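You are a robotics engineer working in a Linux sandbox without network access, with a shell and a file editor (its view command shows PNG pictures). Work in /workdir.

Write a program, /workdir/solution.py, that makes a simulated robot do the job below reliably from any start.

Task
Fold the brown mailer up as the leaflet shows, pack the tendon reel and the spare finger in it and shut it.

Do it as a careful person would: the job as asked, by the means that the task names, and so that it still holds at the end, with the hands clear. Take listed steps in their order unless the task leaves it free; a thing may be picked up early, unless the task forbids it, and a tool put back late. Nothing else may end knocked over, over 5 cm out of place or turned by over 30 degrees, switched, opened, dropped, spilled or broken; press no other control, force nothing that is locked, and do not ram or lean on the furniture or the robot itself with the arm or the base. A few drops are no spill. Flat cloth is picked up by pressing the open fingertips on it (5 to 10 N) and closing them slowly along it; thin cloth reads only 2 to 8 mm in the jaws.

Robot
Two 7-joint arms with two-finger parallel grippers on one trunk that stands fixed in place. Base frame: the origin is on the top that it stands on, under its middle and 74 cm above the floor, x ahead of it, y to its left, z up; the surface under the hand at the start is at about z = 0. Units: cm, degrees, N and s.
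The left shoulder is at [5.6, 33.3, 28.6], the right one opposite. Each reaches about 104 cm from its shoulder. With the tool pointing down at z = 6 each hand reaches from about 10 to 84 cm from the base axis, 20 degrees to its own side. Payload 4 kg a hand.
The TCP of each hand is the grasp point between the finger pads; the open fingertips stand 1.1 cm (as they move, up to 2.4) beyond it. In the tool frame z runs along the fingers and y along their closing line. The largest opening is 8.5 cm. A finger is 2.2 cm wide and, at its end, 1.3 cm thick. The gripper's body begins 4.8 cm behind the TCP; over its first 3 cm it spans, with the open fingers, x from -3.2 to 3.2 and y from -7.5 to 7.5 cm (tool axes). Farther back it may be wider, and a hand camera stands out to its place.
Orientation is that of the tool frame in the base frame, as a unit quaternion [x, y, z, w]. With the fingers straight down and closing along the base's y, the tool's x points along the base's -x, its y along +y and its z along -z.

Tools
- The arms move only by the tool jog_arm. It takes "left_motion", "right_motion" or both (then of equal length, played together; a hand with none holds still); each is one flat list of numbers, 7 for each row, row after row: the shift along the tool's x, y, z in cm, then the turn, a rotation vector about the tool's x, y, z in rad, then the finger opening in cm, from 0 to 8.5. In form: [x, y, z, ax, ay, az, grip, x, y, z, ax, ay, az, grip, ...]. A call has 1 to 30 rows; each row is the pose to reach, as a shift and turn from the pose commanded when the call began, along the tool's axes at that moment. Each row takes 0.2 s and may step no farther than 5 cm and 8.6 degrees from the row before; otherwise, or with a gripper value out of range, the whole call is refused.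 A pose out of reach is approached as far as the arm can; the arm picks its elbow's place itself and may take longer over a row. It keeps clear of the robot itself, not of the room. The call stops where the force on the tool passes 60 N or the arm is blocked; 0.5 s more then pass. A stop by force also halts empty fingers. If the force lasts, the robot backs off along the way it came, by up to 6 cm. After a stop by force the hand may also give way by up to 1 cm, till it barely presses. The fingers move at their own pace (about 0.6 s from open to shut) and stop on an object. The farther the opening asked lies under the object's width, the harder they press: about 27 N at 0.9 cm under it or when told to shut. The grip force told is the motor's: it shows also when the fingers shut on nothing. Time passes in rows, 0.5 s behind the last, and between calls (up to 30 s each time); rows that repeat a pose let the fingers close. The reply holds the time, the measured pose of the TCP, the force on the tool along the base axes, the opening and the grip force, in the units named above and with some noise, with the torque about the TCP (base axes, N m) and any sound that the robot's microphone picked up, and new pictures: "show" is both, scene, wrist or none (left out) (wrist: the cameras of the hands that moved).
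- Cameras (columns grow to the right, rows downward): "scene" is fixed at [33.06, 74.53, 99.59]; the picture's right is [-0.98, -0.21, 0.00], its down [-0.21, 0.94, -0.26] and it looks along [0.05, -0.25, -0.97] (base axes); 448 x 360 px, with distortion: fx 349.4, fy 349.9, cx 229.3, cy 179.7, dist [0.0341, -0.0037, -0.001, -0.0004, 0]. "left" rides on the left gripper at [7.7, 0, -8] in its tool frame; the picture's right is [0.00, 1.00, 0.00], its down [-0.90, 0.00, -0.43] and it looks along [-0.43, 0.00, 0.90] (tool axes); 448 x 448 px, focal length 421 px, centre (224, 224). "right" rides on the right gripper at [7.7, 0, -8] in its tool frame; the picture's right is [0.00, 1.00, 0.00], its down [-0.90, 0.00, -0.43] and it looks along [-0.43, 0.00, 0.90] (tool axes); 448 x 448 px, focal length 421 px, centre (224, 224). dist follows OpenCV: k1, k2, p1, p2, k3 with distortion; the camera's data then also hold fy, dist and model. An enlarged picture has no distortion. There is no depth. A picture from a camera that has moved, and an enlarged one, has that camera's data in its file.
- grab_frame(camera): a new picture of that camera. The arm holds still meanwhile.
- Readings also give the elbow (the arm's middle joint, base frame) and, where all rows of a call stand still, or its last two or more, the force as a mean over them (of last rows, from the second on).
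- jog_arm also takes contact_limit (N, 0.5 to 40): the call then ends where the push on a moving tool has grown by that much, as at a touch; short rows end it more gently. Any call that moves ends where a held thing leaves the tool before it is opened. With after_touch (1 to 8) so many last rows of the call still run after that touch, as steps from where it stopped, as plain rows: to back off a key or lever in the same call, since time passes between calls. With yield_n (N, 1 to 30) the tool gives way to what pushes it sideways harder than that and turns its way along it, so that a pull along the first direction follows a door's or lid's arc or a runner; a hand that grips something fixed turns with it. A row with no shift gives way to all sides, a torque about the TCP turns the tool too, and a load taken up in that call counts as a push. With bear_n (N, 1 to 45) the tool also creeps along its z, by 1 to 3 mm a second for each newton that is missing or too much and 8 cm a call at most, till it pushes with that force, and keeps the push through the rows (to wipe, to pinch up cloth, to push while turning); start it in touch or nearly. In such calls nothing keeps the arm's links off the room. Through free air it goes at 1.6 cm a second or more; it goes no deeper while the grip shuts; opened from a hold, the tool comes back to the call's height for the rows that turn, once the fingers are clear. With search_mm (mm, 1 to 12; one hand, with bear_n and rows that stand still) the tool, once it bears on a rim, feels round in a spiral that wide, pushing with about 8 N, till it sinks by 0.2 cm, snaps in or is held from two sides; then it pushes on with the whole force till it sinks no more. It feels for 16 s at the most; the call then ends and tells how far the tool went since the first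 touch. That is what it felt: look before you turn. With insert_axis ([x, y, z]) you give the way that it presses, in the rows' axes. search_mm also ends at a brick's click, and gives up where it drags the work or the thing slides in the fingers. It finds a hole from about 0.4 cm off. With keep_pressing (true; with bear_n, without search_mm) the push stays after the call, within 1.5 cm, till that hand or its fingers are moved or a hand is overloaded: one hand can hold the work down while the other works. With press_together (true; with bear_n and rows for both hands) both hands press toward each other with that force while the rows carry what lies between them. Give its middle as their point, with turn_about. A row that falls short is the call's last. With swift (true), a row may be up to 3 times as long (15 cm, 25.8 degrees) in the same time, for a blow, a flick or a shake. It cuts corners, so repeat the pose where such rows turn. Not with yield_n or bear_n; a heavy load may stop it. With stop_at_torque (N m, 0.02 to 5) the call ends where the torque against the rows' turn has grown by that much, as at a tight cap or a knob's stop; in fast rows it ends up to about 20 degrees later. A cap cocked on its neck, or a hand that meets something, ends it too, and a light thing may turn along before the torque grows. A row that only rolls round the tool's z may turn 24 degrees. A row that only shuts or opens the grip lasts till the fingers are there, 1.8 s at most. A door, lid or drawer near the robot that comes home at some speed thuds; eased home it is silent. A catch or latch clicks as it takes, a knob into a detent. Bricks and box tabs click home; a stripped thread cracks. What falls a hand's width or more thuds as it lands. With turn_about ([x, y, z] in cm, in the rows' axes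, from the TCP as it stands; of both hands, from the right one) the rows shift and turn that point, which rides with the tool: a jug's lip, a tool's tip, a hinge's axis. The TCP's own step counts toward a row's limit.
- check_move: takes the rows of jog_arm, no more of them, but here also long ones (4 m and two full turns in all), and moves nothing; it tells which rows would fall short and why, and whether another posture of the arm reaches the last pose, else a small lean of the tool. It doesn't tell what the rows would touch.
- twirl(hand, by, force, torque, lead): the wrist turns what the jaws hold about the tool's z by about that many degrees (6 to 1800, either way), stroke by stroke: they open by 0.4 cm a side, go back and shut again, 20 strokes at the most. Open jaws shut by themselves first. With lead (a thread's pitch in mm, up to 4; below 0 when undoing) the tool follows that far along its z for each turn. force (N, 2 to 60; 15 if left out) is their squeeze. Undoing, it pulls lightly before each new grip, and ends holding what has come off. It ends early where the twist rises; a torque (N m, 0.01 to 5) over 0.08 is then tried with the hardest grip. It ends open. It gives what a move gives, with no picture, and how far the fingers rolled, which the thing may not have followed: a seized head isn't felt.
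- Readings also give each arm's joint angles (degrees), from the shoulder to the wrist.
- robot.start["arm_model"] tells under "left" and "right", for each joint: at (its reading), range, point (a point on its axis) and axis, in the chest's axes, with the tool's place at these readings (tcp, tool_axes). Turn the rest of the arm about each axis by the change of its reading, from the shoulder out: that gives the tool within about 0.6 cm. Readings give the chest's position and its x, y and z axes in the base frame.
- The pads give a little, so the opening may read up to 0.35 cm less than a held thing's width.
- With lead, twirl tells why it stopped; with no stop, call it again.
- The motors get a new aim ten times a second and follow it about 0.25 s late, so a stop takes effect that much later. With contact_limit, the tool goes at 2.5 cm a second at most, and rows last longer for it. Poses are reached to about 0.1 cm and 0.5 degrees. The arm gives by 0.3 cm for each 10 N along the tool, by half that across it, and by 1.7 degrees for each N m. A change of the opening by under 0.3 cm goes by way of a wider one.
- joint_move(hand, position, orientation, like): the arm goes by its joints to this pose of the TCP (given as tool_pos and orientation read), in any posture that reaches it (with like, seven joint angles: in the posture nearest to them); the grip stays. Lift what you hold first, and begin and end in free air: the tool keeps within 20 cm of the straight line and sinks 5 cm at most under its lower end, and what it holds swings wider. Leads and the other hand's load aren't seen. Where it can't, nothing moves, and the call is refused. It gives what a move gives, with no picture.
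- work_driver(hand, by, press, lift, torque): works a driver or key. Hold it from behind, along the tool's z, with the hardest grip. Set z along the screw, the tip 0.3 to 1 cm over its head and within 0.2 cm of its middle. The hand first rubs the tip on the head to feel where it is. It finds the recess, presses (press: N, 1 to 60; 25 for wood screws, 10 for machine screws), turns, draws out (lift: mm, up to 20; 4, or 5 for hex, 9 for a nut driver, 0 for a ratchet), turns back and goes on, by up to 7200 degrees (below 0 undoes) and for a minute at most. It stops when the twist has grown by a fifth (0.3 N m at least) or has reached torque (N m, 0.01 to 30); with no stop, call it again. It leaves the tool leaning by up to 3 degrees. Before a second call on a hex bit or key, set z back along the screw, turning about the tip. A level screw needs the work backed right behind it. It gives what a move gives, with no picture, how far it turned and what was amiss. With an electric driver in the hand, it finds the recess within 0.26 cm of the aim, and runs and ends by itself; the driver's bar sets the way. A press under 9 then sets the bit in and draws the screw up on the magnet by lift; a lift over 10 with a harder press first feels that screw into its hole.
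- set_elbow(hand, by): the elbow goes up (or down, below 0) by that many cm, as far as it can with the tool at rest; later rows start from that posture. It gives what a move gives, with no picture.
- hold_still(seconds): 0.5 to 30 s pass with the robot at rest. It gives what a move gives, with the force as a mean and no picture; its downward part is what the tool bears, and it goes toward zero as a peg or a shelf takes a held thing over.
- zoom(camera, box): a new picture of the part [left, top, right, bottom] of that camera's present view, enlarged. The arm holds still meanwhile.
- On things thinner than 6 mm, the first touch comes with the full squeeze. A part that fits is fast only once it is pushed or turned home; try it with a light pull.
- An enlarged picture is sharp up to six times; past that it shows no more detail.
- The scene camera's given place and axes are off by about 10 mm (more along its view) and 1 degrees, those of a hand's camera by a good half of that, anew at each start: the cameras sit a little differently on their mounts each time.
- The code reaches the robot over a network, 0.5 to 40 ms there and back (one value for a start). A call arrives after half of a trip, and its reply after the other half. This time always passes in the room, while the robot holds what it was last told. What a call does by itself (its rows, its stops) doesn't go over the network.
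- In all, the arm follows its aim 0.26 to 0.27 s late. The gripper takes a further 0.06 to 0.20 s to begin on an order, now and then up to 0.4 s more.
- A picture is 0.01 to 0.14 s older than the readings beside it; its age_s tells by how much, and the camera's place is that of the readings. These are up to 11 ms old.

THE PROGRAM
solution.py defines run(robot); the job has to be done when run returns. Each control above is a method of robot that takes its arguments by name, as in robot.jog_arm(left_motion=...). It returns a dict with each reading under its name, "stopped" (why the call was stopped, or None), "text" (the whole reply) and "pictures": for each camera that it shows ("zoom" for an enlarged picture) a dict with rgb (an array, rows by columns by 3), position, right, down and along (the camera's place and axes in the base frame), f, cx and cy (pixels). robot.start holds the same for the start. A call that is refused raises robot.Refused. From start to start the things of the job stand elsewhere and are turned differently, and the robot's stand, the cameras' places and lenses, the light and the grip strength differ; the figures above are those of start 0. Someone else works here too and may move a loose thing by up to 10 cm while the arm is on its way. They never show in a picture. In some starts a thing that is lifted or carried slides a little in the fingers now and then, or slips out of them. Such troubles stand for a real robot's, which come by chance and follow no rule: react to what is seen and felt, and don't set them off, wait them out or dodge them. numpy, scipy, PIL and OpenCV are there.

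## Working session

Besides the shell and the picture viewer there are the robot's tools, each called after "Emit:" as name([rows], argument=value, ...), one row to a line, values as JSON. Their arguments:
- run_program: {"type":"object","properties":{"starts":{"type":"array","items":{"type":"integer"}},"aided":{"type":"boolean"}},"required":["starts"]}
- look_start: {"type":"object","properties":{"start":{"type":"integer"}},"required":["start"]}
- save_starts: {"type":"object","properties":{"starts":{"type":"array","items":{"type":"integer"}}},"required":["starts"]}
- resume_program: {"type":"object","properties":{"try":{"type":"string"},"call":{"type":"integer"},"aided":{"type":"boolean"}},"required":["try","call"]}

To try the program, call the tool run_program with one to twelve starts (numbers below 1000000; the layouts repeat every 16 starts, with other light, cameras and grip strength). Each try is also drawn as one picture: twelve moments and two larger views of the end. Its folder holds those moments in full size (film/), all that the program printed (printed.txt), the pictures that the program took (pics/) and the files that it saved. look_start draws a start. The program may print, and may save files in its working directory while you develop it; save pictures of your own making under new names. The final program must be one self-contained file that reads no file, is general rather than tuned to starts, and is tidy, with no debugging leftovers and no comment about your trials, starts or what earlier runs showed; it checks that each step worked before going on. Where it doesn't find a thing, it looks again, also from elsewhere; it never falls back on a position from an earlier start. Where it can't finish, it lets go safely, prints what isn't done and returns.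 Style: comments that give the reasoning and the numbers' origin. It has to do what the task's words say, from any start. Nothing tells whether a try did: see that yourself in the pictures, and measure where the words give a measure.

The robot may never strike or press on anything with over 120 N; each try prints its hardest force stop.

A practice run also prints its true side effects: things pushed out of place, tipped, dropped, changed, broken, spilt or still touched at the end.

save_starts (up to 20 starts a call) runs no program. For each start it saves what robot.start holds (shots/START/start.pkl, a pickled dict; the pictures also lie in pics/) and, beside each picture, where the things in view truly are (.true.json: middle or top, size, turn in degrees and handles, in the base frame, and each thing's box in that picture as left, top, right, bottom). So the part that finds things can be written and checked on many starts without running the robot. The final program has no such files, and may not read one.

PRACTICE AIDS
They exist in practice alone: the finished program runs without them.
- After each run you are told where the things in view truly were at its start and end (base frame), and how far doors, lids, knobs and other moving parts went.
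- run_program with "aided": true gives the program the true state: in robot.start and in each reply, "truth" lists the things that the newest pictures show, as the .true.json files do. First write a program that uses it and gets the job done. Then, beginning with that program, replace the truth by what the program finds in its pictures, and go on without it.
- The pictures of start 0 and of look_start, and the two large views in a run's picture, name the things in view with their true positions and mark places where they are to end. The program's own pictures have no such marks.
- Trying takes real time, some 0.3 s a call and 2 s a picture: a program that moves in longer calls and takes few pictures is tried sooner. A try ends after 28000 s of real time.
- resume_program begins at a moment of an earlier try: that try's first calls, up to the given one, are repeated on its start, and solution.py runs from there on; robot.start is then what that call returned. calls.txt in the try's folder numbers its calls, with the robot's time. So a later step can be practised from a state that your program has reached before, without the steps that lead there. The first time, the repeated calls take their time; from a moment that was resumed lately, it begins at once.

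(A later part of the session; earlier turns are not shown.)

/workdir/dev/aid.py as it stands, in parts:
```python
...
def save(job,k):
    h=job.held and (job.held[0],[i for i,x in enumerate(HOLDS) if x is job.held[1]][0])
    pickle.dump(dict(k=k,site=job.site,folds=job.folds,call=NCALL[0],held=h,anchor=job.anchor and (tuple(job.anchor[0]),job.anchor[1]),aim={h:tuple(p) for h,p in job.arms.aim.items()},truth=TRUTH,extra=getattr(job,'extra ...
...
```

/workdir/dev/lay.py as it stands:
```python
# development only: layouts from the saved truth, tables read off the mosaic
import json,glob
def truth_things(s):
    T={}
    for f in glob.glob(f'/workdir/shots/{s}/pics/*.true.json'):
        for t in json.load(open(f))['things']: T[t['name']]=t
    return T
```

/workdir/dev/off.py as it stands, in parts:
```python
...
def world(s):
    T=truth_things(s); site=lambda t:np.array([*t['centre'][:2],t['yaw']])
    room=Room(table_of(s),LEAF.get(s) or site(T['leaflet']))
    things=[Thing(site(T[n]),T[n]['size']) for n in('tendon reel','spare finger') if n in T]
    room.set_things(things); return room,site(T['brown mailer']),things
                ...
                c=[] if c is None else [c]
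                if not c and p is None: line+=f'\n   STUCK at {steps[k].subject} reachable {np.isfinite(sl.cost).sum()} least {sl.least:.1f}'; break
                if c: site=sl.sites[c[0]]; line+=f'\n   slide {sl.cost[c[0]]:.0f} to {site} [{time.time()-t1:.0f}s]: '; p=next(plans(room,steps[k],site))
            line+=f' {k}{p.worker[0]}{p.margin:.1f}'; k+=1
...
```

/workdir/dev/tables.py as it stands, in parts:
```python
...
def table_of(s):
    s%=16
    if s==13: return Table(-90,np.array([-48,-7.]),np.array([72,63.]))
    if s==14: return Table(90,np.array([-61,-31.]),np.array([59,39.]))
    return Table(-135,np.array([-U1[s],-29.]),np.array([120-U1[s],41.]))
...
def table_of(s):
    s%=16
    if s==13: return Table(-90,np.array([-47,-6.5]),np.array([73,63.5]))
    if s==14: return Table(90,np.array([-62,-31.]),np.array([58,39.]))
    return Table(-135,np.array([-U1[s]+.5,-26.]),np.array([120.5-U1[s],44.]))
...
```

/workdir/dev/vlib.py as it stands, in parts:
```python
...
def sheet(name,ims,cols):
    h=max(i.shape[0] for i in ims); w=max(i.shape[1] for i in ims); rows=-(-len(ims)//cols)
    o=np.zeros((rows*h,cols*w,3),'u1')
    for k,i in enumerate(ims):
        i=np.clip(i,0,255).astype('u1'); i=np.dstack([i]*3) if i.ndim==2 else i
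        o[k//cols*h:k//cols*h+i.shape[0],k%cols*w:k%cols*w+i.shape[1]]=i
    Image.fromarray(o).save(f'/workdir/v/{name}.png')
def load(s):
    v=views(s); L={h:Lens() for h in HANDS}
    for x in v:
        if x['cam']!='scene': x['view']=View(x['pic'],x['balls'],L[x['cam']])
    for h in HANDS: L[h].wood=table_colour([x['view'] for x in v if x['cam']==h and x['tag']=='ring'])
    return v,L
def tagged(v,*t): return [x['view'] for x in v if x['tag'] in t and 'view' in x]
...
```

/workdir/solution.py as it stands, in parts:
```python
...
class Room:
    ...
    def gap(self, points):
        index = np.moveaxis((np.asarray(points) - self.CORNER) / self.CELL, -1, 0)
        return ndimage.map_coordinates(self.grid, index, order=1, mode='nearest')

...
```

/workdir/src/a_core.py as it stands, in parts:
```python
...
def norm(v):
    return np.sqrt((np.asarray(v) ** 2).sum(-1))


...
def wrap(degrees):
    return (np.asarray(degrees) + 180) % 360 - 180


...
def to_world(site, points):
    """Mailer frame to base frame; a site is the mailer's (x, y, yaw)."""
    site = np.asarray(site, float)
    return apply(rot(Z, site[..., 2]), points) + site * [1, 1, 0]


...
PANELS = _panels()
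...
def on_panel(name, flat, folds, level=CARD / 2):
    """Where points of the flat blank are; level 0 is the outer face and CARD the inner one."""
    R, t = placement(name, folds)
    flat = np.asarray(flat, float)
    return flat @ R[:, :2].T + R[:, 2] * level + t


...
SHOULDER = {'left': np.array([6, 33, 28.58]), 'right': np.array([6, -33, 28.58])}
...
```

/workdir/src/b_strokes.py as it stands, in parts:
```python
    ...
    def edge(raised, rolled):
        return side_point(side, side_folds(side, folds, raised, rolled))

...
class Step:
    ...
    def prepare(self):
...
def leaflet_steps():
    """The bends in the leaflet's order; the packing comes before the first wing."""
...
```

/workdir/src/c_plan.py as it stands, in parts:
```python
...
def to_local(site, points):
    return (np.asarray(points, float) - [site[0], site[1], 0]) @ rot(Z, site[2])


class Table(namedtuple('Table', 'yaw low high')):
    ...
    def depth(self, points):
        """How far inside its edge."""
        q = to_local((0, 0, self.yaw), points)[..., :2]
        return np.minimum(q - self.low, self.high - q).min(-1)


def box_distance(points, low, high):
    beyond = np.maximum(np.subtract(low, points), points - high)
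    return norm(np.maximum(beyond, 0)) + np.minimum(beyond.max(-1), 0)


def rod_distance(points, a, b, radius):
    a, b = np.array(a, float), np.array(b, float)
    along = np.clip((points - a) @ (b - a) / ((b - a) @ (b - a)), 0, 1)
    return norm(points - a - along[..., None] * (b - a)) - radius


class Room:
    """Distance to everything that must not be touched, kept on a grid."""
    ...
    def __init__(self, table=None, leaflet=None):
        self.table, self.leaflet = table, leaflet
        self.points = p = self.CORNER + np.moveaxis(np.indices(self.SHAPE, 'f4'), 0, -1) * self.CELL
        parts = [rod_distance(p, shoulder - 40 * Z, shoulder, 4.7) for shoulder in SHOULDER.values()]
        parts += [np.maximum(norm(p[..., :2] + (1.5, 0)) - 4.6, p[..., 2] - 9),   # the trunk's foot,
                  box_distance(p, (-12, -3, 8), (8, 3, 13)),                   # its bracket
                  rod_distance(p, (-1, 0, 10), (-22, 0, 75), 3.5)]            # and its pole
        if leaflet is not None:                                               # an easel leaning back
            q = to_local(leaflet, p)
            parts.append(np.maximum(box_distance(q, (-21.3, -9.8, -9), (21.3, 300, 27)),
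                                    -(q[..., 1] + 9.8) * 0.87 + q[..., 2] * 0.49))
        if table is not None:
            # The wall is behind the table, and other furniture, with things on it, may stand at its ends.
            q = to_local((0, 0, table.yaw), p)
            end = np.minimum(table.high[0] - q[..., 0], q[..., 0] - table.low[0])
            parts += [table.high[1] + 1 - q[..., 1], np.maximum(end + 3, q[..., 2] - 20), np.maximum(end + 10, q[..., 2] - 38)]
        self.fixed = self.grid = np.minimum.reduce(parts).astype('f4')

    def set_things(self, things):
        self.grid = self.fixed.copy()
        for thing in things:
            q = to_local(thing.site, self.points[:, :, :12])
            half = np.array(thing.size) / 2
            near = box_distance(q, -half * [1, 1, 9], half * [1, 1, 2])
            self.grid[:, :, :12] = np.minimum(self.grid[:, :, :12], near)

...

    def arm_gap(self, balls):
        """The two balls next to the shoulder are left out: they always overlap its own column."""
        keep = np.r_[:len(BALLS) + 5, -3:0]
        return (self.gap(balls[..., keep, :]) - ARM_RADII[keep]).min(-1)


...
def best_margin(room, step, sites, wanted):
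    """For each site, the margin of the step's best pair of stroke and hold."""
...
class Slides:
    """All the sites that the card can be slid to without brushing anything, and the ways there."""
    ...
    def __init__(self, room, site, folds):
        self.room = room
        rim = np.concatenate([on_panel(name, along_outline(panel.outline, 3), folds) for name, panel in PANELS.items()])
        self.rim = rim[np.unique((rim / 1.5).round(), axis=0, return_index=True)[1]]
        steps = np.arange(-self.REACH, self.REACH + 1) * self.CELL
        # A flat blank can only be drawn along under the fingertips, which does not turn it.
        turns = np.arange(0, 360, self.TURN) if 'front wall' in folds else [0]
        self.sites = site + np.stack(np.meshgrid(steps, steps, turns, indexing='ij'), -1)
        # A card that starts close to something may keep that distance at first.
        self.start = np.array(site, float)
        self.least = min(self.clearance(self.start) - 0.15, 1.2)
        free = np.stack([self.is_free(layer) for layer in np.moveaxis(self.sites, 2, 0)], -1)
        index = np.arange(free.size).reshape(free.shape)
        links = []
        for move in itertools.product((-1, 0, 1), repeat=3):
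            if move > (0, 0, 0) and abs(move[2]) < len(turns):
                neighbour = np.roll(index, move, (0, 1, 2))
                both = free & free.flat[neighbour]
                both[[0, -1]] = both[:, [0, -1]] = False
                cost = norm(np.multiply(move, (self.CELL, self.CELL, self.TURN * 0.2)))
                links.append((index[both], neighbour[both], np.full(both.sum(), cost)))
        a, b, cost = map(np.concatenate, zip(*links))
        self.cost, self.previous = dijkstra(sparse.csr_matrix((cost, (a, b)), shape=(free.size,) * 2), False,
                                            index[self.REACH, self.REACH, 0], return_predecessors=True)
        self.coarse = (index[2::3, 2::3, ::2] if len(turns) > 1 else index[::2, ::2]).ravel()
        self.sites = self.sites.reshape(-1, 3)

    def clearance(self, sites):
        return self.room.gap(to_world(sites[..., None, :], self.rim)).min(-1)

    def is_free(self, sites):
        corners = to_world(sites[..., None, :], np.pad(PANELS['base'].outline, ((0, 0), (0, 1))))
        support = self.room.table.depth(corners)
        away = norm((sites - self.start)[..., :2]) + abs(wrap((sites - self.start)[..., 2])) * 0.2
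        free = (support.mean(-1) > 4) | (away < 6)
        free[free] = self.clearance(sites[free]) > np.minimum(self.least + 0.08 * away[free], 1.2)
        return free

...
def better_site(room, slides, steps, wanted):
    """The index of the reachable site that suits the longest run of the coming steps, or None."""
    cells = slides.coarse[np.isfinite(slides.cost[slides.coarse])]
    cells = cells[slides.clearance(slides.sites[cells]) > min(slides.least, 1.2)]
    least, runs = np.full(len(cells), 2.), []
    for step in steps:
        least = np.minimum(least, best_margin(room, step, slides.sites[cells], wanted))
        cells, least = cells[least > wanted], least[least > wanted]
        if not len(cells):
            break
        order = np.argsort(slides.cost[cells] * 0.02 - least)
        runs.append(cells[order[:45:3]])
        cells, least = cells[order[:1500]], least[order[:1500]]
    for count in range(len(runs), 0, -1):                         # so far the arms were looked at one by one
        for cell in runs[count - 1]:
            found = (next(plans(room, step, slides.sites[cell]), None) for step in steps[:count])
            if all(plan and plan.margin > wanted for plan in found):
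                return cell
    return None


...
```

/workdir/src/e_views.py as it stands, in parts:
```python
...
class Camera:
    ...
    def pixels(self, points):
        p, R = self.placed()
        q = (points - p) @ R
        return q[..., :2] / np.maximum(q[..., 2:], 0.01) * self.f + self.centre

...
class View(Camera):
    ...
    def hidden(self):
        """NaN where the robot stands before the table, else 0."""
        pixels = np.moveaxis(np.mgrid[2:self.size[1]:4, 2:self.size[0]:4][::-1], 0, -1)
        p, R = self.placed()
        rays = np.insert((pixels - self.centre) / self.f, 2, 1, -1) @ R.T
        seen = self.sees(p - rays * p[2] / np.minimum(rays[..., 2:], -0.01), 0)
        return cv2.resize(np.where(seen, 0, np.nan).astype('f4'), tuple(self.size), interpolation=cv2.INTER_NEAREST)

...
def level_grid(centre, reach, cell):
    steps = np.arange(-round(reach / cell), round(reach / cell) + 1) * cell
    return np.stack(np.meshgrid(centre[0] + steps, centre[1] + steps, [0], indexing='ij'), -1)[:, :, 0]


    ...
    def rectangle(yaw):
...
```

```bash
cd /workdir; tail -n 9 /tmp/offA.txt; tail -n 7 /tmp/offB.txt; cat > /tmp/d1.py <<'E'
exec(open('/workdir/dev/off.py').read().split("if __name__")[0])
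steps=leaflet_steps(); st=steps[3].prepare(); print(len(st.choices),len(st.strokes),len(st.holds))
ok=[c for c in st.choices if any(np.allclose(st.make(*c)[10][0].R,s[10].R) and np.allclose(st.make(*c)[25][0].R,s[25].R) for s in st.strokes)]
for c in ok: print(c)
room,site,things=world(12); T=room.table
xs=np.arange(0,48,3); ys=np.arange(-12,62,3); yaws=np.arange(-180,180,10)
S=np.stack(np.meshgrid(xs,ys,yaws,indexing='ij'),-1).astype(float)
free=Room(); free.table=T
room.set_things([])
sl=Slides(room,site,st.before)
for name,r in(('no leaflet/wall',free),('no items',room)):
    b=best_margin(r,st,S.reshape(-1,3),0.3).reshape(S.shape[:3])
    cl=r.gap(to_world(S[...,None,:],sl.rim)).min(-1); b[cl<0]=-9
    b[T.depth(S*[1,1,0])<3]=-9
    print(name); print('    ',' '.join(f'{y:4d}' for y in ys))
    for i,x in enumerate(xs): print(f'{x:4d}',' '.join(f'{yaws[b[i,j].argmax()]:4d}' if b[i,j].max()>.8 else '   +' if b[i,j].max()>.3 else '   .' if T.depth(S[i,j,0]*[1,1,0])>3 else '    ' for j in range(len(ys))))
E
OMP_NUM_THREADS=1 python /tmp/d1.py
```

```text
   slide 4 to [  24.5   45.5 -110. ] [3s]:  1l2.3 2l1.8
   slide 10 to [ 24.5  45.5 -60. ] [4s]:  3l1.8 4l1.8
   slide 43 to [30.5 36.5 90. ] [7s]:  5l2.5 6l2.1 7l2.1 8l2.1 9r2.1 10r2.1
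   slide 32 to [ 33.5  60.5 180. ] [27s]:  11l1.8 12l1.8 13l2.7
   slide 23 to [ 33.5  48.5 450. ] [6s]:  14l2.6   (111s)
== layout 12 [ 17.5  20.1 -76. ]
 0r2.3
   slide 27 to [ 17.5  20.1 174. ] [0s]:  1r1.4 2r1.8
   STUCK at left back ear reachable 7775 least 1.0   (34s)
== layout 4 [ 29.5  40.4 173. ]
 0l2.0
   slide 12 to [ 32.5  49.4 513. ] [0s]:  1l1.2 2l0.9
   slide 23 to [ 32.5  34.4 593. ] [14s]:  3l2.1 4l2.2
   slide 28 to [ 29.5  40.4 833. ] [10s]:  5l2.5 6l1.4 7l1.9 8l2.1 9r1.8 10r2.1
   slide 30 to [ 41.5  61.4 893. ] [41s]:  11l1.5 12l1.8 13l2.7
   slide 23 to [  35.5   49.4 1173. ] [8s]:  14l2.4   (145s)
72 72 36
(-20, [(0, 52, 6), (-10, 48, 5), (-33, 25.5, -5), (-58, 12, -13), (-70, 3, -20)])
(-20, [(0, 52, 6), (-10, 48, 5), (-33, 25.5, -5), (-58, 12, -13), (-88, 3, -20)])
(-20, [(0, 52, 6), (-10, 48, 5), (-33, 32.5, -5), (-58, 26, -13), (-70, 17, -20)])
(-20, [(0, 52, 6), (-10, 48, 5), (-33, 32.5, -5), (-58, 26, -13), (-88, 17, -20)])
(-20, [(0, 52, 6), (-10, 48, 5), (-33, 39.0, -5), (-58, 39, -13), (-70, 30, -20)])
(-20, [(0, 52, 6), (-10, 48, 5), (-33, 39.0, -5), (-58, 39, -13), (-88, 30, -20)])
(-20, [(0, 48, 15), (-10, 48, 5), (-33, 25.5, -5), (-58, 12, -13), (-70, 3, -20)])
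(-20, [(0, 48, 15), (-10, 48, 5), (-33, 25.5, -5), (-58, 12, -13), (-88, 3, -20)])
(-20, [(0, 48, 15), (-10, 48, 5), (-33, 32.5, -5), (-58, 26, -13), (-70, 17, -20)])
(-20, [(0, 48, 15), (-10, 48, 5), (-33, 32.5, -5), (-58, 26, -13), (-88, 17, -20)])
(-20, [(0, 48, 15), (-10, 48, 5), (-33, 39.0, -5), (-58, 39, -13), (-70, 30, -20)])
(-20, [(0, 48, 15), (-10, 48, 5), (-33, 39.0, -5), (-58, 39, -13), (-88, 30, -20)])
(-8, [(0, 52, 6), (-10, 48, 5), (-33, 25.5, -5), (-58, 12, -13), (-70, 3, -20)])
(-8, [(0, 52, 6), (-10, 48, 5), (-33, 25.5, -5), (-58, 12, -13), (-88, 3, -20)])
(-8, [(0, 52, 6), (-10, 48, 5), (-33, 32.5, -5), (-58, 26, -13), (-70, 17, -20)])
(-8, [(0, 52, 6), (-10, 48, 5), (-33, 32.5, -5), (-58, 26, -13), (-88, 17, -20)])
(-8, [(0, 52, 6), (-10, 48, 5), (-33, 39.0, -5), (-58, 39, -13), (-70, 30, -20)])
(-8, [(0, 52, 6), (-10, 48, 5), (-33, 39.0, -5), (-58, 39, -13), (-88, 30, -20)])
(-8, [(0, 48, 15), (-10, 48, 5), (-33, 25.5, -5), (-58, 12, -13), (-70, 3, -20)])
(-8, [(0, 48, 15), (-10, 48, 5), (-33, 25.5, -5), (-58, 12, -13), (-88, 3, -20)])
(-8, [(0, 48, 15), (-10, 48, 5), (-33, 32.5, -5), (-58, 26, -13), (-70, 17, -20)])
(-8, [(0, 48, 15), (-10, 48, 5), (-33, 32.5, -5), (-58, 26, -13), (-88, 17, -20)])
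(-8, [(0, 48, 15), (-10, 48, 5), (-33, 39.0, -5), (-58, 39, -13), (-70, 30, -20)])
(-8, [(0, 48, 15), (-10, 48, 5), (-33, 39.0, -5), (-58, 39, -13), (-88, 30, -20)])
(4, [(0, 52, 6), (-10, 48, 5), (-33, 25.5, -5), (-58, 12, -13), (-70, 3, -20)])
(4, [(0, 52, 6), (-10, 48, 5), (-33, 25.5, -5), (-58, 12, -13), (-88, 3, -20)])
(4, [(0, 52, 6), (-10, 48, 5), (-33, 32.5, -5), (-58, 26, -13), (-70, 17, -20)])
(4, [(0, 52, 6), (-10, 48, 5), (-33, 32.5, -5), (-58, 26, -13), (-88, 17, -20)])
(4, [(0, 52, 6), (-10, 48, 5), (-33, 39.0, -5), (-58, 39, -13), (-70, 30, -20)])
(4, [(0, 52, 6), (-10, 48, 5), (-33, 39.0, -5), (-58, 39, -13), (-88, 30, -20)])
(4, [(0, 48, 15), (-10, 48, 5), (-33, 25.5, -5), (-58, 12, -13), (-70, 3, -20)])
(4, [(0, 48, 15), (-10, 48, 5), (-33, 25.5, -5), (-58, 12, -13), (-88, 3, -20)])
(4, [(0, 48, 15), (-10, 48, 5), (-33, 32.5, -5), (-58, 26, -13), (-70, 17, -20)])
(4, [(0, 48, 15), (-10, 48, 5), (-33, 32.5, -5), (-58, 26, -13), (-88, 17, -20)])
(4, [(0, 48, 15), (-10, 48, 5), (-33, 39.0, -5), (-58, 39, -13), (-70, 30, -20)])
(4, [(0, 48, 15), (-10, 48, 5), (-33, 39.0, -5), (-58, 39, -13), (-88, 30, -20)])
(160, [(0, 52, 6), (-10, 48, 5), (-33, 25.5, -5), (-58, 12, -13), (-70, 3, -20)])
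(160, [(0, 52, 6), (-10, 48, 5), (-33, 25.5, -5), (-58, 12, -13), (-88, 3, -20)])
(160, [(0, 52, 6), (-10, 48, 5), (-33, 32.5, -5), (-58, 26, -13), (-70, 17, -20)])
(160, [(0, 52, 6), (-10, 48, 5), (-33, 32.5, -5), (-58, 26, -13), (-88, 17, -20)])
(160, [(0, 52, 6), (-10, 48, 5), (-33, 39.0, -5), (-58, 39, -13), (-70, 30, -20)])
(160, [(0, 52, 6), (-10, 48, 5), (-33, 39.0, -5), (-58, 39, -13), (-88, 30, -20)])
(160, [(0, 48, 15), (-10, 48, 5), (-33, 25.5, -5), (-58, 12, -13), (-70, 3, -20)])
(160, [(0, 48, 15), (-10, 48, 5), (-33, 25.5, -5), (-58, 12, -13), (-88, 3, -20)])
(160, [(0, 48, 15), (-10, 48, 5), (-33, 32.5, -5), (-58, 26, -13), (-70, 17, -20)])
(160, [(0, 48, 15), (-10, 48, 5), (-33, 32.5, -5), (-58, 26, -13), (-88, 17, -20)])
(160, [(0, 48, 15), (-10, 48, 5), (-33, 39.0, -5), (-58, 39, -13), (-70, 30, -20)])
(160, [(0, 48, 15), (-10, 48, 5), (-33, 39.0, -5), (-58, 39, -13), (-88, 30, -20)])
(172, [(0, 52, 6), (-10, 48, 5), (-33, 25.5, -5), (-58, 12, -13), (-70, 3, -20)])
(172, [(0, 52, 6), (-10, 48, 5), (-33, 25.5, -5), (-58, 12, -13), (-88, 3, -20)])
(172, [(0, 52, 6), (-10, 48, 5), (-33, 32.5, -5), (-58, 26, -13), (-70, 17, -20)])
(172, [(0, 52, 6), (-10, 48, 5), (-33, 32.5, -5), (-58, 26, -13), (-88, 17, -20)])
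(172, [(0, 52, 6), (-10, 48, 5), (-33, 39.0, -5), (-58, 39, -13), (-70, 30, -20)])
(172, [(0, 52, 6), (-10, 48, 5), (-33, 39.0, -5), (-58, 39, -13), (-88, 30, -20)])
(172, [(0, 48, 15), (-10, 48, 5), (-33, 25.5, -5), (-58, 12, -13), (-70, 3, -20)])
(172, [(0, 48, 15), (-10, 48, 5), (-33, 25.5, -5), (-58, 12, -13), (-88, 3, -20)])
(172, [(0, 48, 15), (-10, 48, 5), (-33, 32.5, -5), (-58, 26, -13), (-70, 17, -20)])
(172, [(0, 48, 15), (-10, 48, 5), (-33, 32.5, -5), (-58, 26, -13), (-88, 17, -20)])
(172, [(0, 48, 15), (-10, 48, 5), (-33, 39.0, -5), (-58, 39, -13), (-70, 30, -20)])
(172, [(0, 48, 15), (-10, 48, 5), (-33, 39.0, -5), (-58, 39, -13), (-88, 30, -20)])
(184, [(0, 52, 6), (-10, 48, 5), (-33, 25.5, -5), (-58, 12, -13), (-70, 3, -20)])
(184, [(0, 52, 6), (-10, 48, 5), (-33, 25.5, -5), (-58, 12, -13), (-88, 3, -20)])
(184, [(0, 52, 6), (-10, 48, 5), (-33, 32.5, -5), (-58, 26, -13), (-70, 17, -20)])
(184, [(0, 52, 6), (-10, 48, 5), (-33, 32.5, -5), (-58, 26, -13), (-88, 17, -20)])
(184, [(0, 52, 6), (-10, 48, 5), (-33, 39.0, -5), (-58, 39, -13), (-70, 30, -20)])
(184, [(0, 52, 6), (-10, 48, 5), (-33, 39.0, -5), (-58, 39, -13), (-88, 30, -20)])
(184, [(0, 48, 15), (-10, 48, 5), (-33, 25.5, -5), (-58, 12, -13), (-70, 3, -20)])
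(184, [(0, 48, 15), (-10, 48, 5), (-33, 25.5, -5), (-58, 12, -13), (-88, 3, -20)])
(184, [(0, 48, 15), (-10, 48, 5), (-33, 32.5, -5), (-58, 26, -13), (-70, 17, -20)])
(184, [(0, 48, 15), (-10, 48, 5), (-33, 32.5, -5), (-58, 26, -13), (-88, 17, -20)])
(184, [(0, 48, 15), (-10, 48, 5), (-33, 39.0, -5), (-58, 39, -13), (-70, 30, -20)])
(184, [(0, 48, 15), (-10, 48, 5), (-33, 39.0, -5), (-58, 39, -13), (-88, 30, -20)])
no leaflet/wall
      -12   -9   -6   -3    0    3    6    9   12   15   18   21   24   27   30   33   36   39   42   45   48   51   54   57   60
   0    .    .    .    .    .    .    .    .    .    .    .    .    .    .    .                                                  
   3    .    .    .    .    .    .    .    .    .    .    .    .    .    .    .    .                                             
   6    +    .    .    .    .    .    .    .    .    . -170    .    .    .    .    .    .                                        
   9 -130    +    +    .    .    .    .    .    .    .    +    .    .    .    .    .    .    .                                   
  12    + -130 -110    .    .    .    .    .    .  140    .    .    .    .    .    .    .    .    .                              
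  15 -140 -130 -120    .    .    .    .  150  140  150    .    .    .    .    .    .    .    .    .    .                         
  18 -170 -120    .    .    .    .    .  120  160  150  160    +    .    .    .    .    .    .    .    +  -50                    
  21 -170 -160  140 -160 -150 -140 -140    + -180 -170 -140 -180 -130    .    .    .    .    .    +  -60  -50  -60               
  24 -170 -160 -150  150  160 -150 -150 -170 -170 -180 -160 -130 -120 -160    .    .    .  -80  -70  -60  -60  -70  -80          
  27 -180 -180 -180 -180 -180 -150 -150 -160 -160 -160 -160 -160 -140 -170 -150 -100  -90  -80  -80  -80  -80  -80  -70    .     
  30 -180 -180 -180 -180 -180  170 -150 -150 -150 -150 -150 -150 -150 -150 -140 -140 -130  -80  -90 -100  -90  -80  -70    .     
  33  -60  -60  160  170  170  170 -130  120 -140 -140 -140 -140 -140 -130 -130  120  -80  -90 -100  -90  -80  -80    +          
  36  -60  -50  170  170  110  110  110   90   90   90   90  120  120  -90  -90  -90  -90  -90  -90  -80  -80  -70               
  39  -60  -50  100  110  110  110  110   90   70 -100 -100  120  -90  -90  -90  -90  -90  -90  -90  -80  -80                    
  42 -110 -110  -40  100  100  110   80 -100 -100 -100 -100 -100  -90  -90  -90  -90  -90  -90  -80  -80                         
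  45 -110 -110 -110   40  100   50 -100 -110 -100 -100 -100 -100 -100  -90  -90  -90  -90  -80  -70                              
no items
      -12   -9   -6   -3    0    3    6    9   12   15   18   21   24   27   30   33   36   39   42   45   48   51   54   57   60
   0    .    .    .    .    .    .    .    .    .    .    .    .    .    .    .                                                  
   3    .    .    .    .    .    .    .    .    .    .    .    .    .    .    .    .                                             
   6    .    .    .    .    .    .    .    .    .    .    .    .    .    .    .    .    .                                        
   9    .    .    .    .    .    .    .    .    .    .    .    .    .    .    .    .    .    .                                   
  12    .    .    .    .    .    .    .    .    .    .    .    .    .    .    .    .    .    .    .                              
  15    .    .    .    .    .    .    .    .    .    .    .    .    .    .    .    .    .    .    .    .                         
  18    .    +    .    .    .    .    .    .    .    .    .    .    .    .    .    .    .    .    .    .    +                    
  21    .    .    .    .    .    .    .    .    .    .    .    .    .    .    .    .    .    .    .    .    .    .               
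  24    .    .    .    .    .    .    .    .    .    .    .    .    .    .    .    .    .    .    .    .    .    .    .          
  27    .    .    .    .    .    .    .    .    .    .    .    .    .    .    .    .    .  120    +    .    .    .    .    .     
  30    .    .    .    .    .    .    .    .    .    .    .    .    .    .    .    .    .    .    .    .    .    .    .    .     
  33    .    .    .    .    .    .    .    .    .    .    .    .    .    .    .    .    .    .    .    .    .    .    .          
  36    .    .    .    .    .    .    .    .    .    .    .    .    .    .    .    .    .    .    .    .    .    .               
  39    .    .    .    .    .    .    .    .    .    .    .    .    .    .    .    .    .    .    .    .    .                    
  42    .    .    .    .    .    .    .    .    .    .    .    .    .    .    .    .    .    .    .    .                         
  45    .    .    .    .    .    .    .    .    .    .    .    .    .    .    .    .    .    .    .                              
```

```bash
cd /workdir; cat > /tmp/d2.py <<'E'
exec(open('/workdir/dev/vlib.py').read())
ims=[]
for s in range(16):
    v,L=load(s); ring=tagged(v,'ring'); T=table_of(s)
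    g=level_grid((0,0),110,0.6)[::1]; g=to_world((0,0,T.yaw),g+[(T.low[0]+T.high[0])/2,0,0])[:, 90:300]
    lay=np.array([cv2.remap(x.rgb.astype('f4')+x.hidden[...,None],x.pixels(g).astype('f4'),None,cv2.INTER_LINEAR,borderValue=(np.nan,)*3) for x in ring])
    import warnings; warnings.simplefilter('ignore')
    im=np.nan_to_num(np.nanmedian(lay,0)).transpose(1,0,2)[::-1].copy(); cv2.putText(im,str(s),(5,25),0,.9,(255,255,0),2); ims.append(im)
sheet('ends',ims,4)
E
python /tmp/d2.py
```

```text
(no output)
```

View /workdir/v/ends.png

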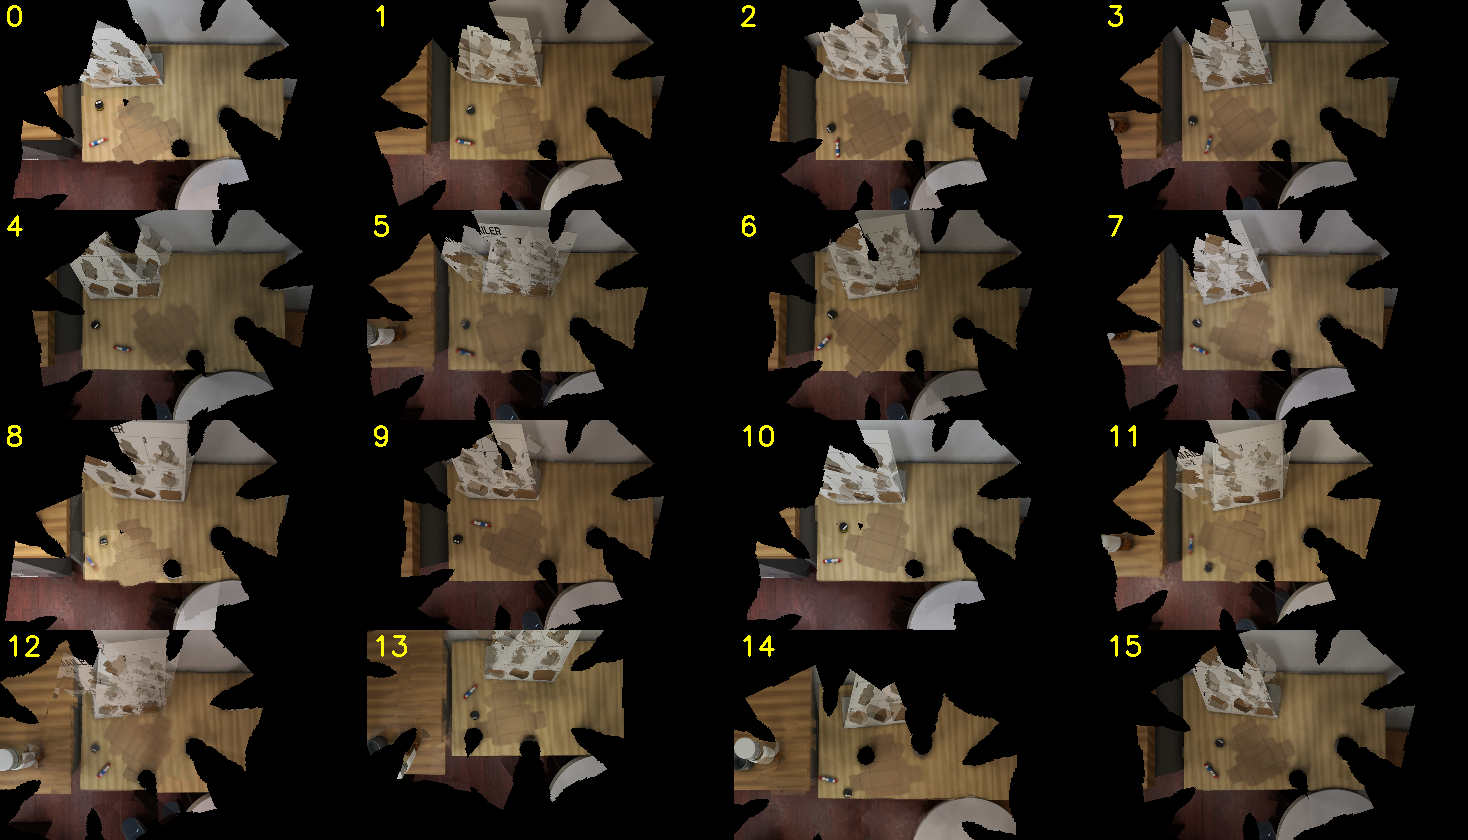

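```bash
cd /workdir; cat > /tmp/d2.py <<'E'
exec(open('/workdir/dev/vlib.py').read())
import warnings; warnings.simplefilter('ignore')
ims=[]
for z in (10,16,22):
  for s in (13,12,11,5,3,7):
    v,L=load(s); ring=tagged(v,'ring'); T=table_of(s)
    g=level_grid((0,0),55,0.3); g=to_world((0,0,T.yaw),g+[T.low[0],(T.low[1]+T.high[1])/2,0])[30:250]+Z*z
    lay=np.array([cv2.remap(x.rgb.astype('f4')+x.hidden[...,None],x.pixels(g).astype('f4'),None,cv2.INTER_LINEAR,borderValue=(np.nan,)*3) for x in ring])
    im=np.nan_to_num(np.nanmedian(lay,0)).transpose(1,0,2)[::-1].copy(); cv2.putText(im,f'{s} z{z}',(5,25),0,.7,(255,255,0),2)
    cv2.rectangle(im,(153,183-117),(300,183+117),(0,255,255),1); ims.append(im)
sheet('ends',ims,6)
E
python /tmp/d2.py
```

```text
(no output)
```

View /workdir/v/ends.png

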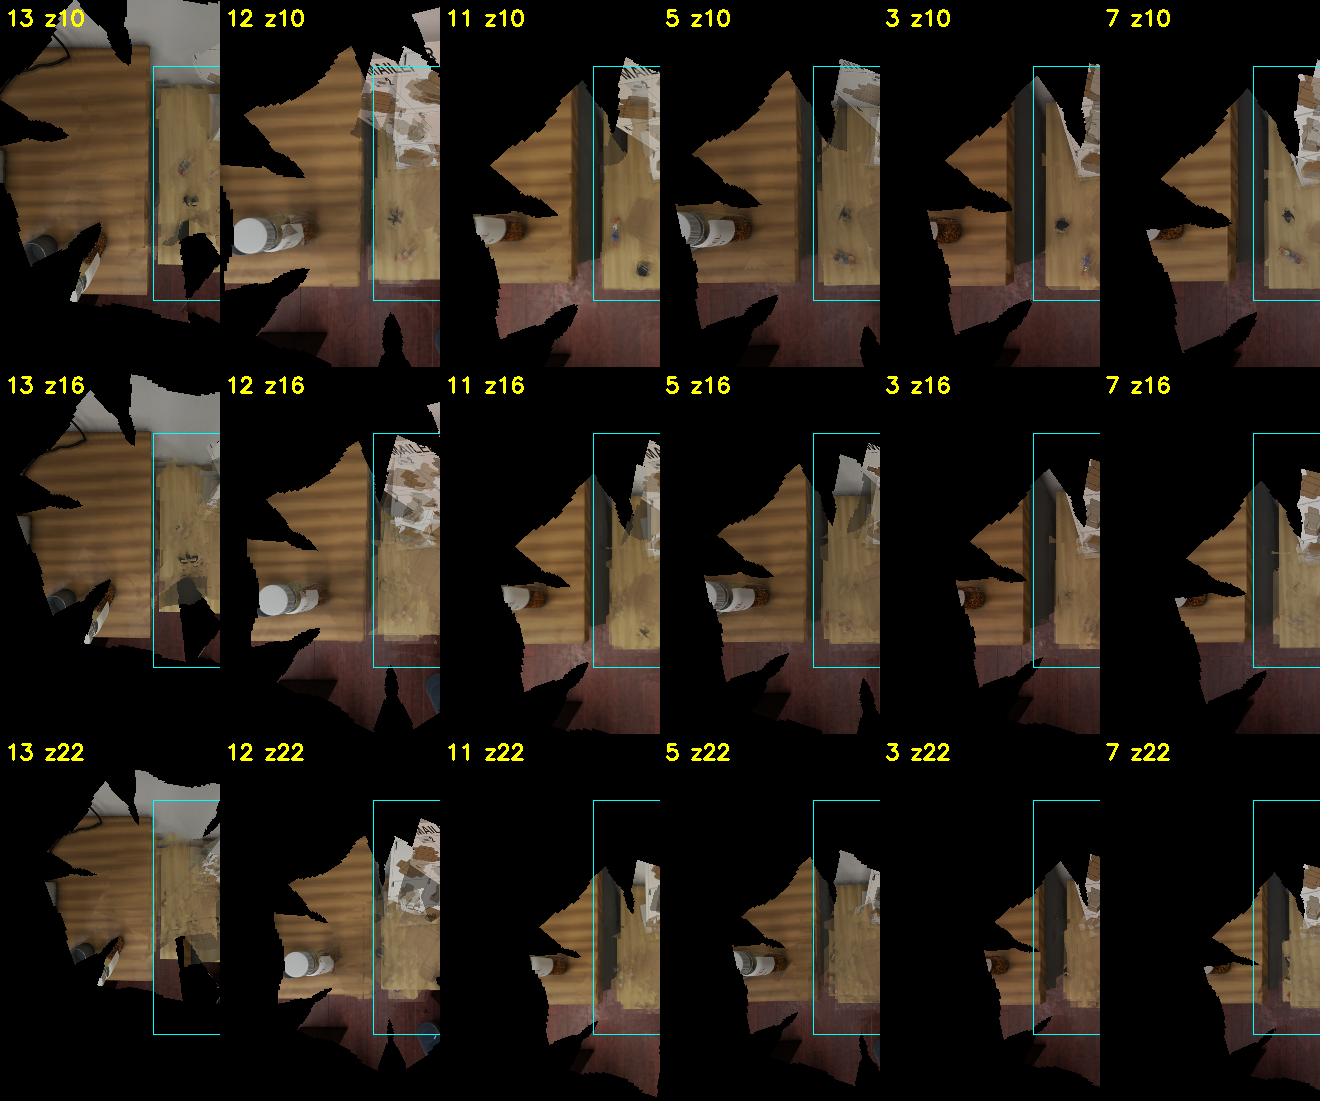

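```bash
cd /workdir; python - <<'E'
import re
p='src/c_plan.py'; s=open(p).read()
old=s[s.index("        parts = [rod_distance(p, shoulder - 40"):s.index("    def arm_gap")]
new='''        own = [rod_distance(p, shoulder - 40 * Z, shoulder, 4.7) for shoulder in SHOULDER.values()]
        own += [np.maximum(norm(p[..., :2] + (1.5, 0)) - 4.6, p[..., 2] - 9),     # the trunk's foot,
                box_distance(p, (-12, -3, 8), (8, 3, 13)),                        # its bracket
                rod_distance(p, (-1, 0, 10), (-22, 0, 75), 3.5)]                  # and its pole
        around = [np.full(self.SHAPE, 99.)]
        if leaflet is not None:                                                   # an easel leaning back
            q = to_local(leaflet, p)
            around.append(np.maximum(box_distance(q, (-21.3, -9.8, -9), (21.3, 300, 27)),
                                     -(q[..., 1] + 9.8) * 0.87 + q[..., 2] * 0.49))
        if table is not None:
            # The wall is behind the table.  At either end, a counter of the usual size (90 cm high,
            # 62 deep) may stand against that wall, with jars on it a hand's length from its edge.
            q = to_local((0, 0, table.yaw), p) - [0, table.high[1], 0]
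            q[..., 0] = np.maximum(q[..., 0] - table.high[0], table.low[0] - q[..., 0])
            around += [1 - q[..., 1], box_distance(q, (2.5, -63, -9), (300, 99, 16.5)), box_distance(q, (14, -60, -9), (300, 99, 38))]
        self.own, self.furniture = (np.minimum.reduce(parts).astype('f4') for parts in (own, around))
        self.set_things([])

    def set_things(self, things):
        self.around = self.furniture.copy()
        for thing in things:
            q = to_local(thing.site, self.points[:, :, :12])
            half = np.array(thing.size) / 2
            near = box_distance(q, -half * [1, 1, 9], half * [1, 1, 2])
            self.around[:, :, :12] = np.minimum(self.around[:, :, :12], near)
        self.grid = np.minimum(self.own, self.around)

    def gap(self, points, grid=None):
        index = np.moveaxis((np.asarray(points) - self.CORNER) / self.CELL, -1, 0)
        return ndimage.map_coordinates(self.grid if grid is None else grid, index, order=1, mode='nearest')

'''
s=s.replace(old,new)
s=s.replace('''        # A card that starts close to something may keep that distance at first.
        self.start = np.array(site, float)
        self.least = min(self.clearance(self.start) - 0.15, 1.2)
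''','''        self.start = np.array(site, float)
        self.from_own, self.from_around = (self.clearance(self.start, grid) - 0.15 for grid in (room.own, room.around))
''')
s=s.replace('''    def clearance(self, sites):
        return self.room.gap(to_world(sites[..., None, :], self.rim)).min(-1)

    def is_free(self, sites):
''','''    def clearance(self, sites, grid=None):
        return self.room.gap(to_world(sites[..., None, :], self.rim), grid).min(-1)

    def is_free(self, sites):
        """A card that starts close to something, or under a foot of the robot, may take a while to get clear."""
''')
s=s.replace('''        free[free] = self.clearance(sites[free]) > np.minimum(self.least + 0.08 * away[free], 1.2)
''','''        own = self.from_own + 0.08 * away if self.from_own > 0 else np.maximum(0.5 * away - 11, -9)
        for grid, least in ((self.room.around, self.from_around + 0.08 * away), (self.room.own, own)):
            free[free] = self.clearance(sites[free], grid) > np.minimum(least[free], 1.2)
''')
s=s.replace("    cells = cells[slides.clearance(slides.sites[cells]) > min(slides.least, 1.2)]\n","    cells = cells[slides.clearance(slides.sites[cells]) > np.clip(slides.clearance(slides.start) - 0.15, 0.5, 1.2)]\n")
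open(p,'w').write(s)
p='dev/off.py'; s=open(p).read(); s=s.replace(" least {sl.least:.1f}","").replace("site=sl.sites[c[0]];","site=sl.sites[c[0]]; site[2]=wrap(site[2]);"); open(p,'w').write(s)
E
export OMP_NUM_THREADS=1; (python dev/off.py 12 13 > /tmp/offA.txt 2>&1 &) ; (python dev/off.py 14 11 > /tmp/offB.txt 2>&1 &); sleep 215; cat /tmp/offA.txt /tmp/offB.txt
```

```text
best possible [6.6, 6.7, 1.8, 2.5, 2.3, 2.5, 2.3, 2.1, 2.1, 2.1, 2.1, 1.8, 1.8, 2.7, 2.6]
== layout 12 [ 17.5  20.1 -76. ]
 0r2.3
   STUCK at back wall reachable 1708   (16s)
== layout 13 [ 12.5  10.9 -80. ]
 0r0.3
   slide 26 to [  15.5   -7.1 -150. ] [0s]:  1r1.8 2r1.8
   slide 62 to [ 30.5 -34.1 140. ] [2s]:  3r2.4 4r2.3
   slide 39 to [ 33.5 -28.1 -80. ] [3s]:  5r1.8 6r1.7 7r2.1 8r0.9 9l1.9 10l2.1
   slide 24 to [ 18.5 -13.1 -50. ] [17s]:  11r1.5 12r1.4 13l2.0 14l2.3   (72s)
best possible [6.6, 6.7, 1.8, 2.5, 2.3, 2.5, 2.3, 2.1, 2.1, 2.1, 2.1, 1.8, 1.8, 2.7, 2.6]
== layout 14 [ 19. -21.  99.]
 0r1.5
   slide 34 to [  25.   -6. -151.] [4s]:  1r2.3 2r1.8 3l2.0 4r1.9
   slide 36 to [25. -3. 19.] [4s]:  5l2.1 6r2.3 7r2.1 8r2.1 9l2.0 10l2.1
   slide 13 to [ 25.  -6. -41.] [11s]:  11r1.8 12r1.6 13l2.7 14l2.6   (50s)
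== layout 11 [ 24.4  33.  -64. ]
 0r2.4 1l0.7 2l1.8
   slide 20 to [ 21.4  51.  -54. ] [1s]:  3l2.2 4l1.9
   slide 39 to [33.4 33.  76. ] [3s]:  5l1.0 6l1.8 7l1.0 8l0.9 9r1.9 10r2.1
   slide 17 to [ 30.4  42.  136. ] [11s]:  11l1.5 12l1.8
   slide 16 to [30.4 42.  56. ] [2s]:  13l2.7 14l2.6   (73s)
```

```bash
cd /workdir; cat > dev/draw.py <<'E'
from PIL import Image
def draw(room,items,name=None,S=4):
    g=np.stack(np.meshgrid(np.arange(-50,80,1/S),np.arange(-60,90,1/S),[1.],indexing='ij'),-1)[:,:,0]
    im=np.zeros((*g.shape[:2],3),'u1')+40; im[room.table.depth(g)>0]=(200,190,150); im[room.gap(g+[0,0,19])<0]=(150,150,190); im[room.gap(g)<0]=(90,90,160)
    im=im.copy()
    for site,folds,col in items:
        for n,p in PANELS.items():
            P=to_world(site,on_panel(n,p.outline,folds)); cv2.polylines(im,[((P[:,1::-1]+[60,50])*S).round().astype('i4')],True,col,1)
    im=im[::-1,::-1]
    if name: Image.fromarray(im).save(f'/workdir/v/{name}.png')
    return im
E
cat > /tmp/d1.py <<'E'
exec(open('/workdir/dev/off.py').read().split("if __name__")[0]); exec(open('/workdir/dev/draw.py').read())
steps=leaflet_steps(); room,site,things=world(12)
xs=np.arange(-30,45,3); ys=np.arange(-40,56,3); yaws=np.arange(-180,180,10)
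S=np.stack(np.meshgrid(xs,ys,yaws,indexing='ij'),-1).astype(float).reshape(-1,3); S=S[room.table.depth(S*[1,1,0])>4]
ims=[]
for k in (1,2,3,5,7,9):
    st=steps[k].prepare(); sl=Slides(room,site,st.before)
    C=S[sl.clearance(S,room.around)>.5]; C=C[sl.clearance(C,room.own)>.5]; b=best_margin(room,st,C,.5); o=np.argsort(-b)[:(b>.5).sum()]
    print(k,len(C),len(o),[(*C[i].astype(int).tolist(),round(float(b[i]),1)) for i in o[::max(1,len(o)//8)]][:9])
    ims.append(draw(room,[(site,{},(255,0,0))]*(k==1)+[(C[i],st.before,(0,0,0)) for i in o[:1]]+[(C[i],st.before,(0,120,0)) for i in o[len(o)//2:][:1]],S=3))
Image.fromarray(np.vstack([np.hstack(ims[:3]),np.hstack(ims[3:])])).save('/workdir/v/d.png')
E
OMP_NUM_THREADS=1 python /tmp/d1.py
```

```text
1 1486 129 [(21, 8, 60, 3.0), (-24, -7, 70, 1.7), (-27, -19, 80, 1.3), (-30, -16, 60, 1.2), (-15, -25, 90, 1.2), (-18, -7, 80, 1.0), (-18, 5, 40, 0.9), (-30, -7, 40, 0.7), (-24, -10, 110, 0.5)]
2 3046 753 [(24, 47, -90, 1.8), (18, 2, -100, 1.8), (21, -13, 90, 1.8), (21, -4, 90, 1.8), (24, 11, -110, 1.5), (-27, -19, -90, 1.2), (-24, -22, 30, 1.0), (-24, -19, 100, 0.8), (-12, -31, 80, 0.5)]
3 2800 14 [(-27, -25, -60, 1.7), (-24, -25, -60, 1.5), (-24, -28, -60, 1.2), (-27, -25, -50, 1.2), (-27, -25, -70, 1.0), (-27, -22, -60, 0.9), (-27, -22, -70, 0.9), (-30, -22, -60, 0.9), (-24, -31, -60, 0.8)]
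5 2828 56 [(21, 14, 40, 2.3), (27, 20, 70, 1.7), (-18, -25, 130, 1.2), (24, 17, 40, 1.0), (24, 14, 30, 0.9), (-30, -22, 110, 0.8), (-15, -31, 120, 0.7), (27, 14, 50, 0.6)]
7 2853 397 [(27, 23, -160, 2.1), (-12, 17, -20, 2.0), (15, 11, -100, 1.9), (15, 8, -110, 1.5), (-27, -16, 160, 1.3), (-15, -22, -180, 1.1), (-24, -25, 160, 0.9), (-21, -22, 120, 0.7), (-27, -10, 100, 0.5)]
9 4064 566 [(30, 23, 20, 2.1), (15, -7, -110, 1.9), (21, 14, -140, 1.9), (-3, 14, 40, 1.6), (-12, -22, -160, 1.4), (12, 14, -130, 1.1), (-18, -19, -30, 0.9), (-21, -25, -10, 0.7), (12, -4, -100, 0.5)]
```

View /workdir/v/d.png

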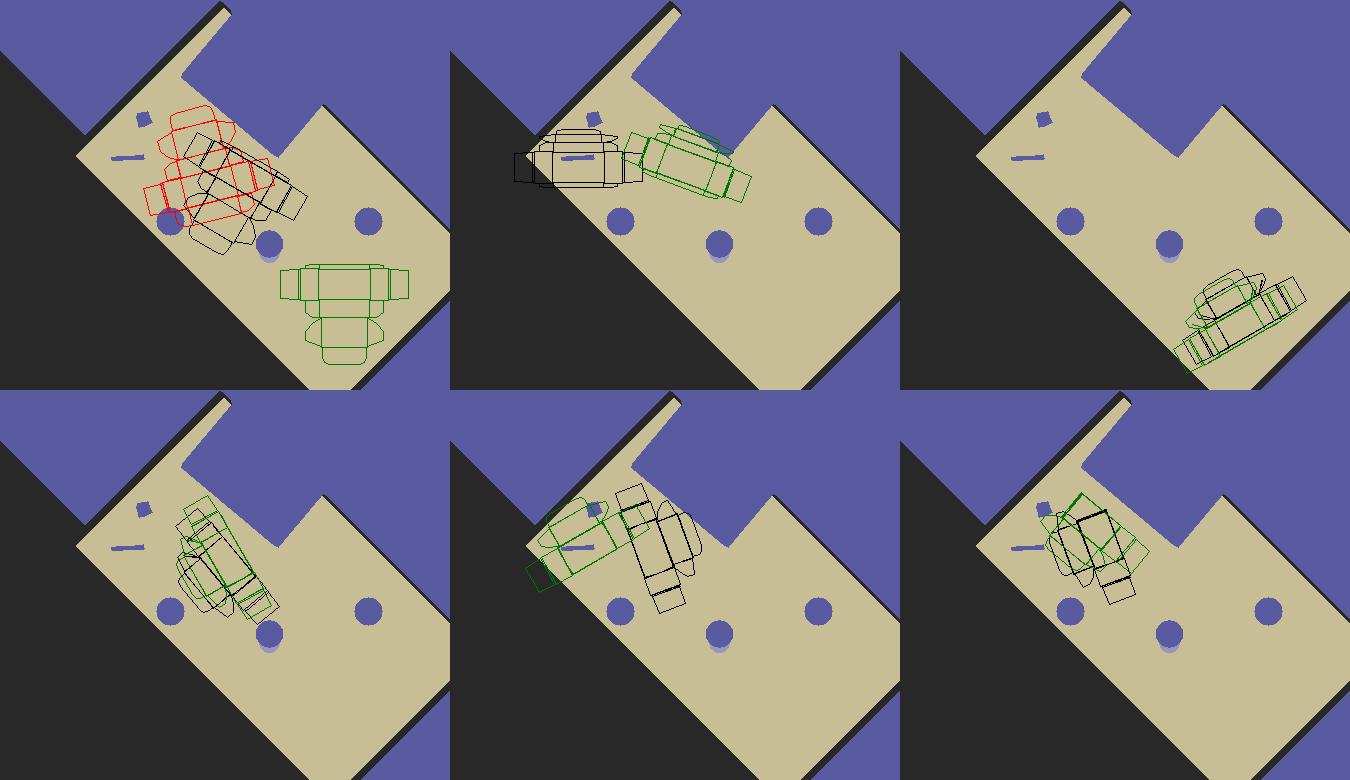

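```bash
cd /workdir; cat > /tmp/d1.py <<'E'
exec(open('/workdir/dev/off.py').read().split("if __name__")[0]); exec(open('/workdir/dev/draw.py').read())
steps=leaflet_steps(); room,site,things=world(12)
xs=np.arange(0,45,1.5); ys=np.arange(-20,58,1.5); yaws=np.arange(-180,180,10)
S=np.stack(np.meshgrid(xs,ys,yaws,indexing='ij'),-1).astype(float).reshape(-1,3); S=S[room.table.depth(S*[1,1,0])>4]
st=steps[3].prepare(); sl=Slides(room,site,st.before)
for th in (things,[]):
    room.set_things(th)
    C=S[sl.clearance(S,room.around)>.5]; b=best_margin(room,st,C,.1); own=sl.clearance(C,room.own)
    for name,m in(('clear',own>.5),('over feet',own<=.5)):
        o=np.argsort(-b*m)[:((b>.1)&m).sum()]
        print(len(th),name,len(o),(b[o]>.8).sum(),[(*C[i].astype(int).tolist(),round(float(b[i]),1)) for i in o[::max(1,len(o)//10)]][:10])
E
OMP_NUM_THREADS=1 python /tmp/d1.py
```

```text
2 clear 8 1 [(19, 43, -60, 0.9), (16, 44, -50, 0.4), (27, 44, -60, 0.4), (21, 41, -70, 0.3), (19, 23, -130, 0.3), (21, 22, -130, 0.3), (18, 20, -140, 0.2), (3, 20, -170, 0.1)]
2 over feet 70 25 [(16, 41, 130, 1.7), (9, 11, 140, 1.0), (15, 40, 130, 0.9), (13, 8, 120, 0.8), (13, 38, 130, 0.6), (1, 31, -50, 0.6), (0, 31, -50, 0.5), (18, 29, 120, 0.4), (15, 44, 130, 0.2), (4, 14, -160, 0.2)]
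0 clear 91 55 [(24, 46, -60, 2.5), (25, 50, -60, 2.5), (22, 44, -60, 2.0), (25, 47, -50, 1.7), (18, 49, -40, 1.5), (22, 46, -70, 1.0), (19, 43, -60, 0.9), (25, 43, -60, 0.6), (19, 46, -60, 0.5), (21, 22, -130, 0.3)]
0 over feet 81 25 [(16, 41, 130, 1.7), (18, 22, 120, 1.0), (12, 40, 140, 0.9), (0, 29, -50, 0.8), (24, 38, 130, 0.7), (10, 8, 130, 0.6), (9, 8, 130, 0.5), (12, 41, 130, 0.4), (15, 44, 130, 0.2), (4, 14, -160, 0.2)]
```

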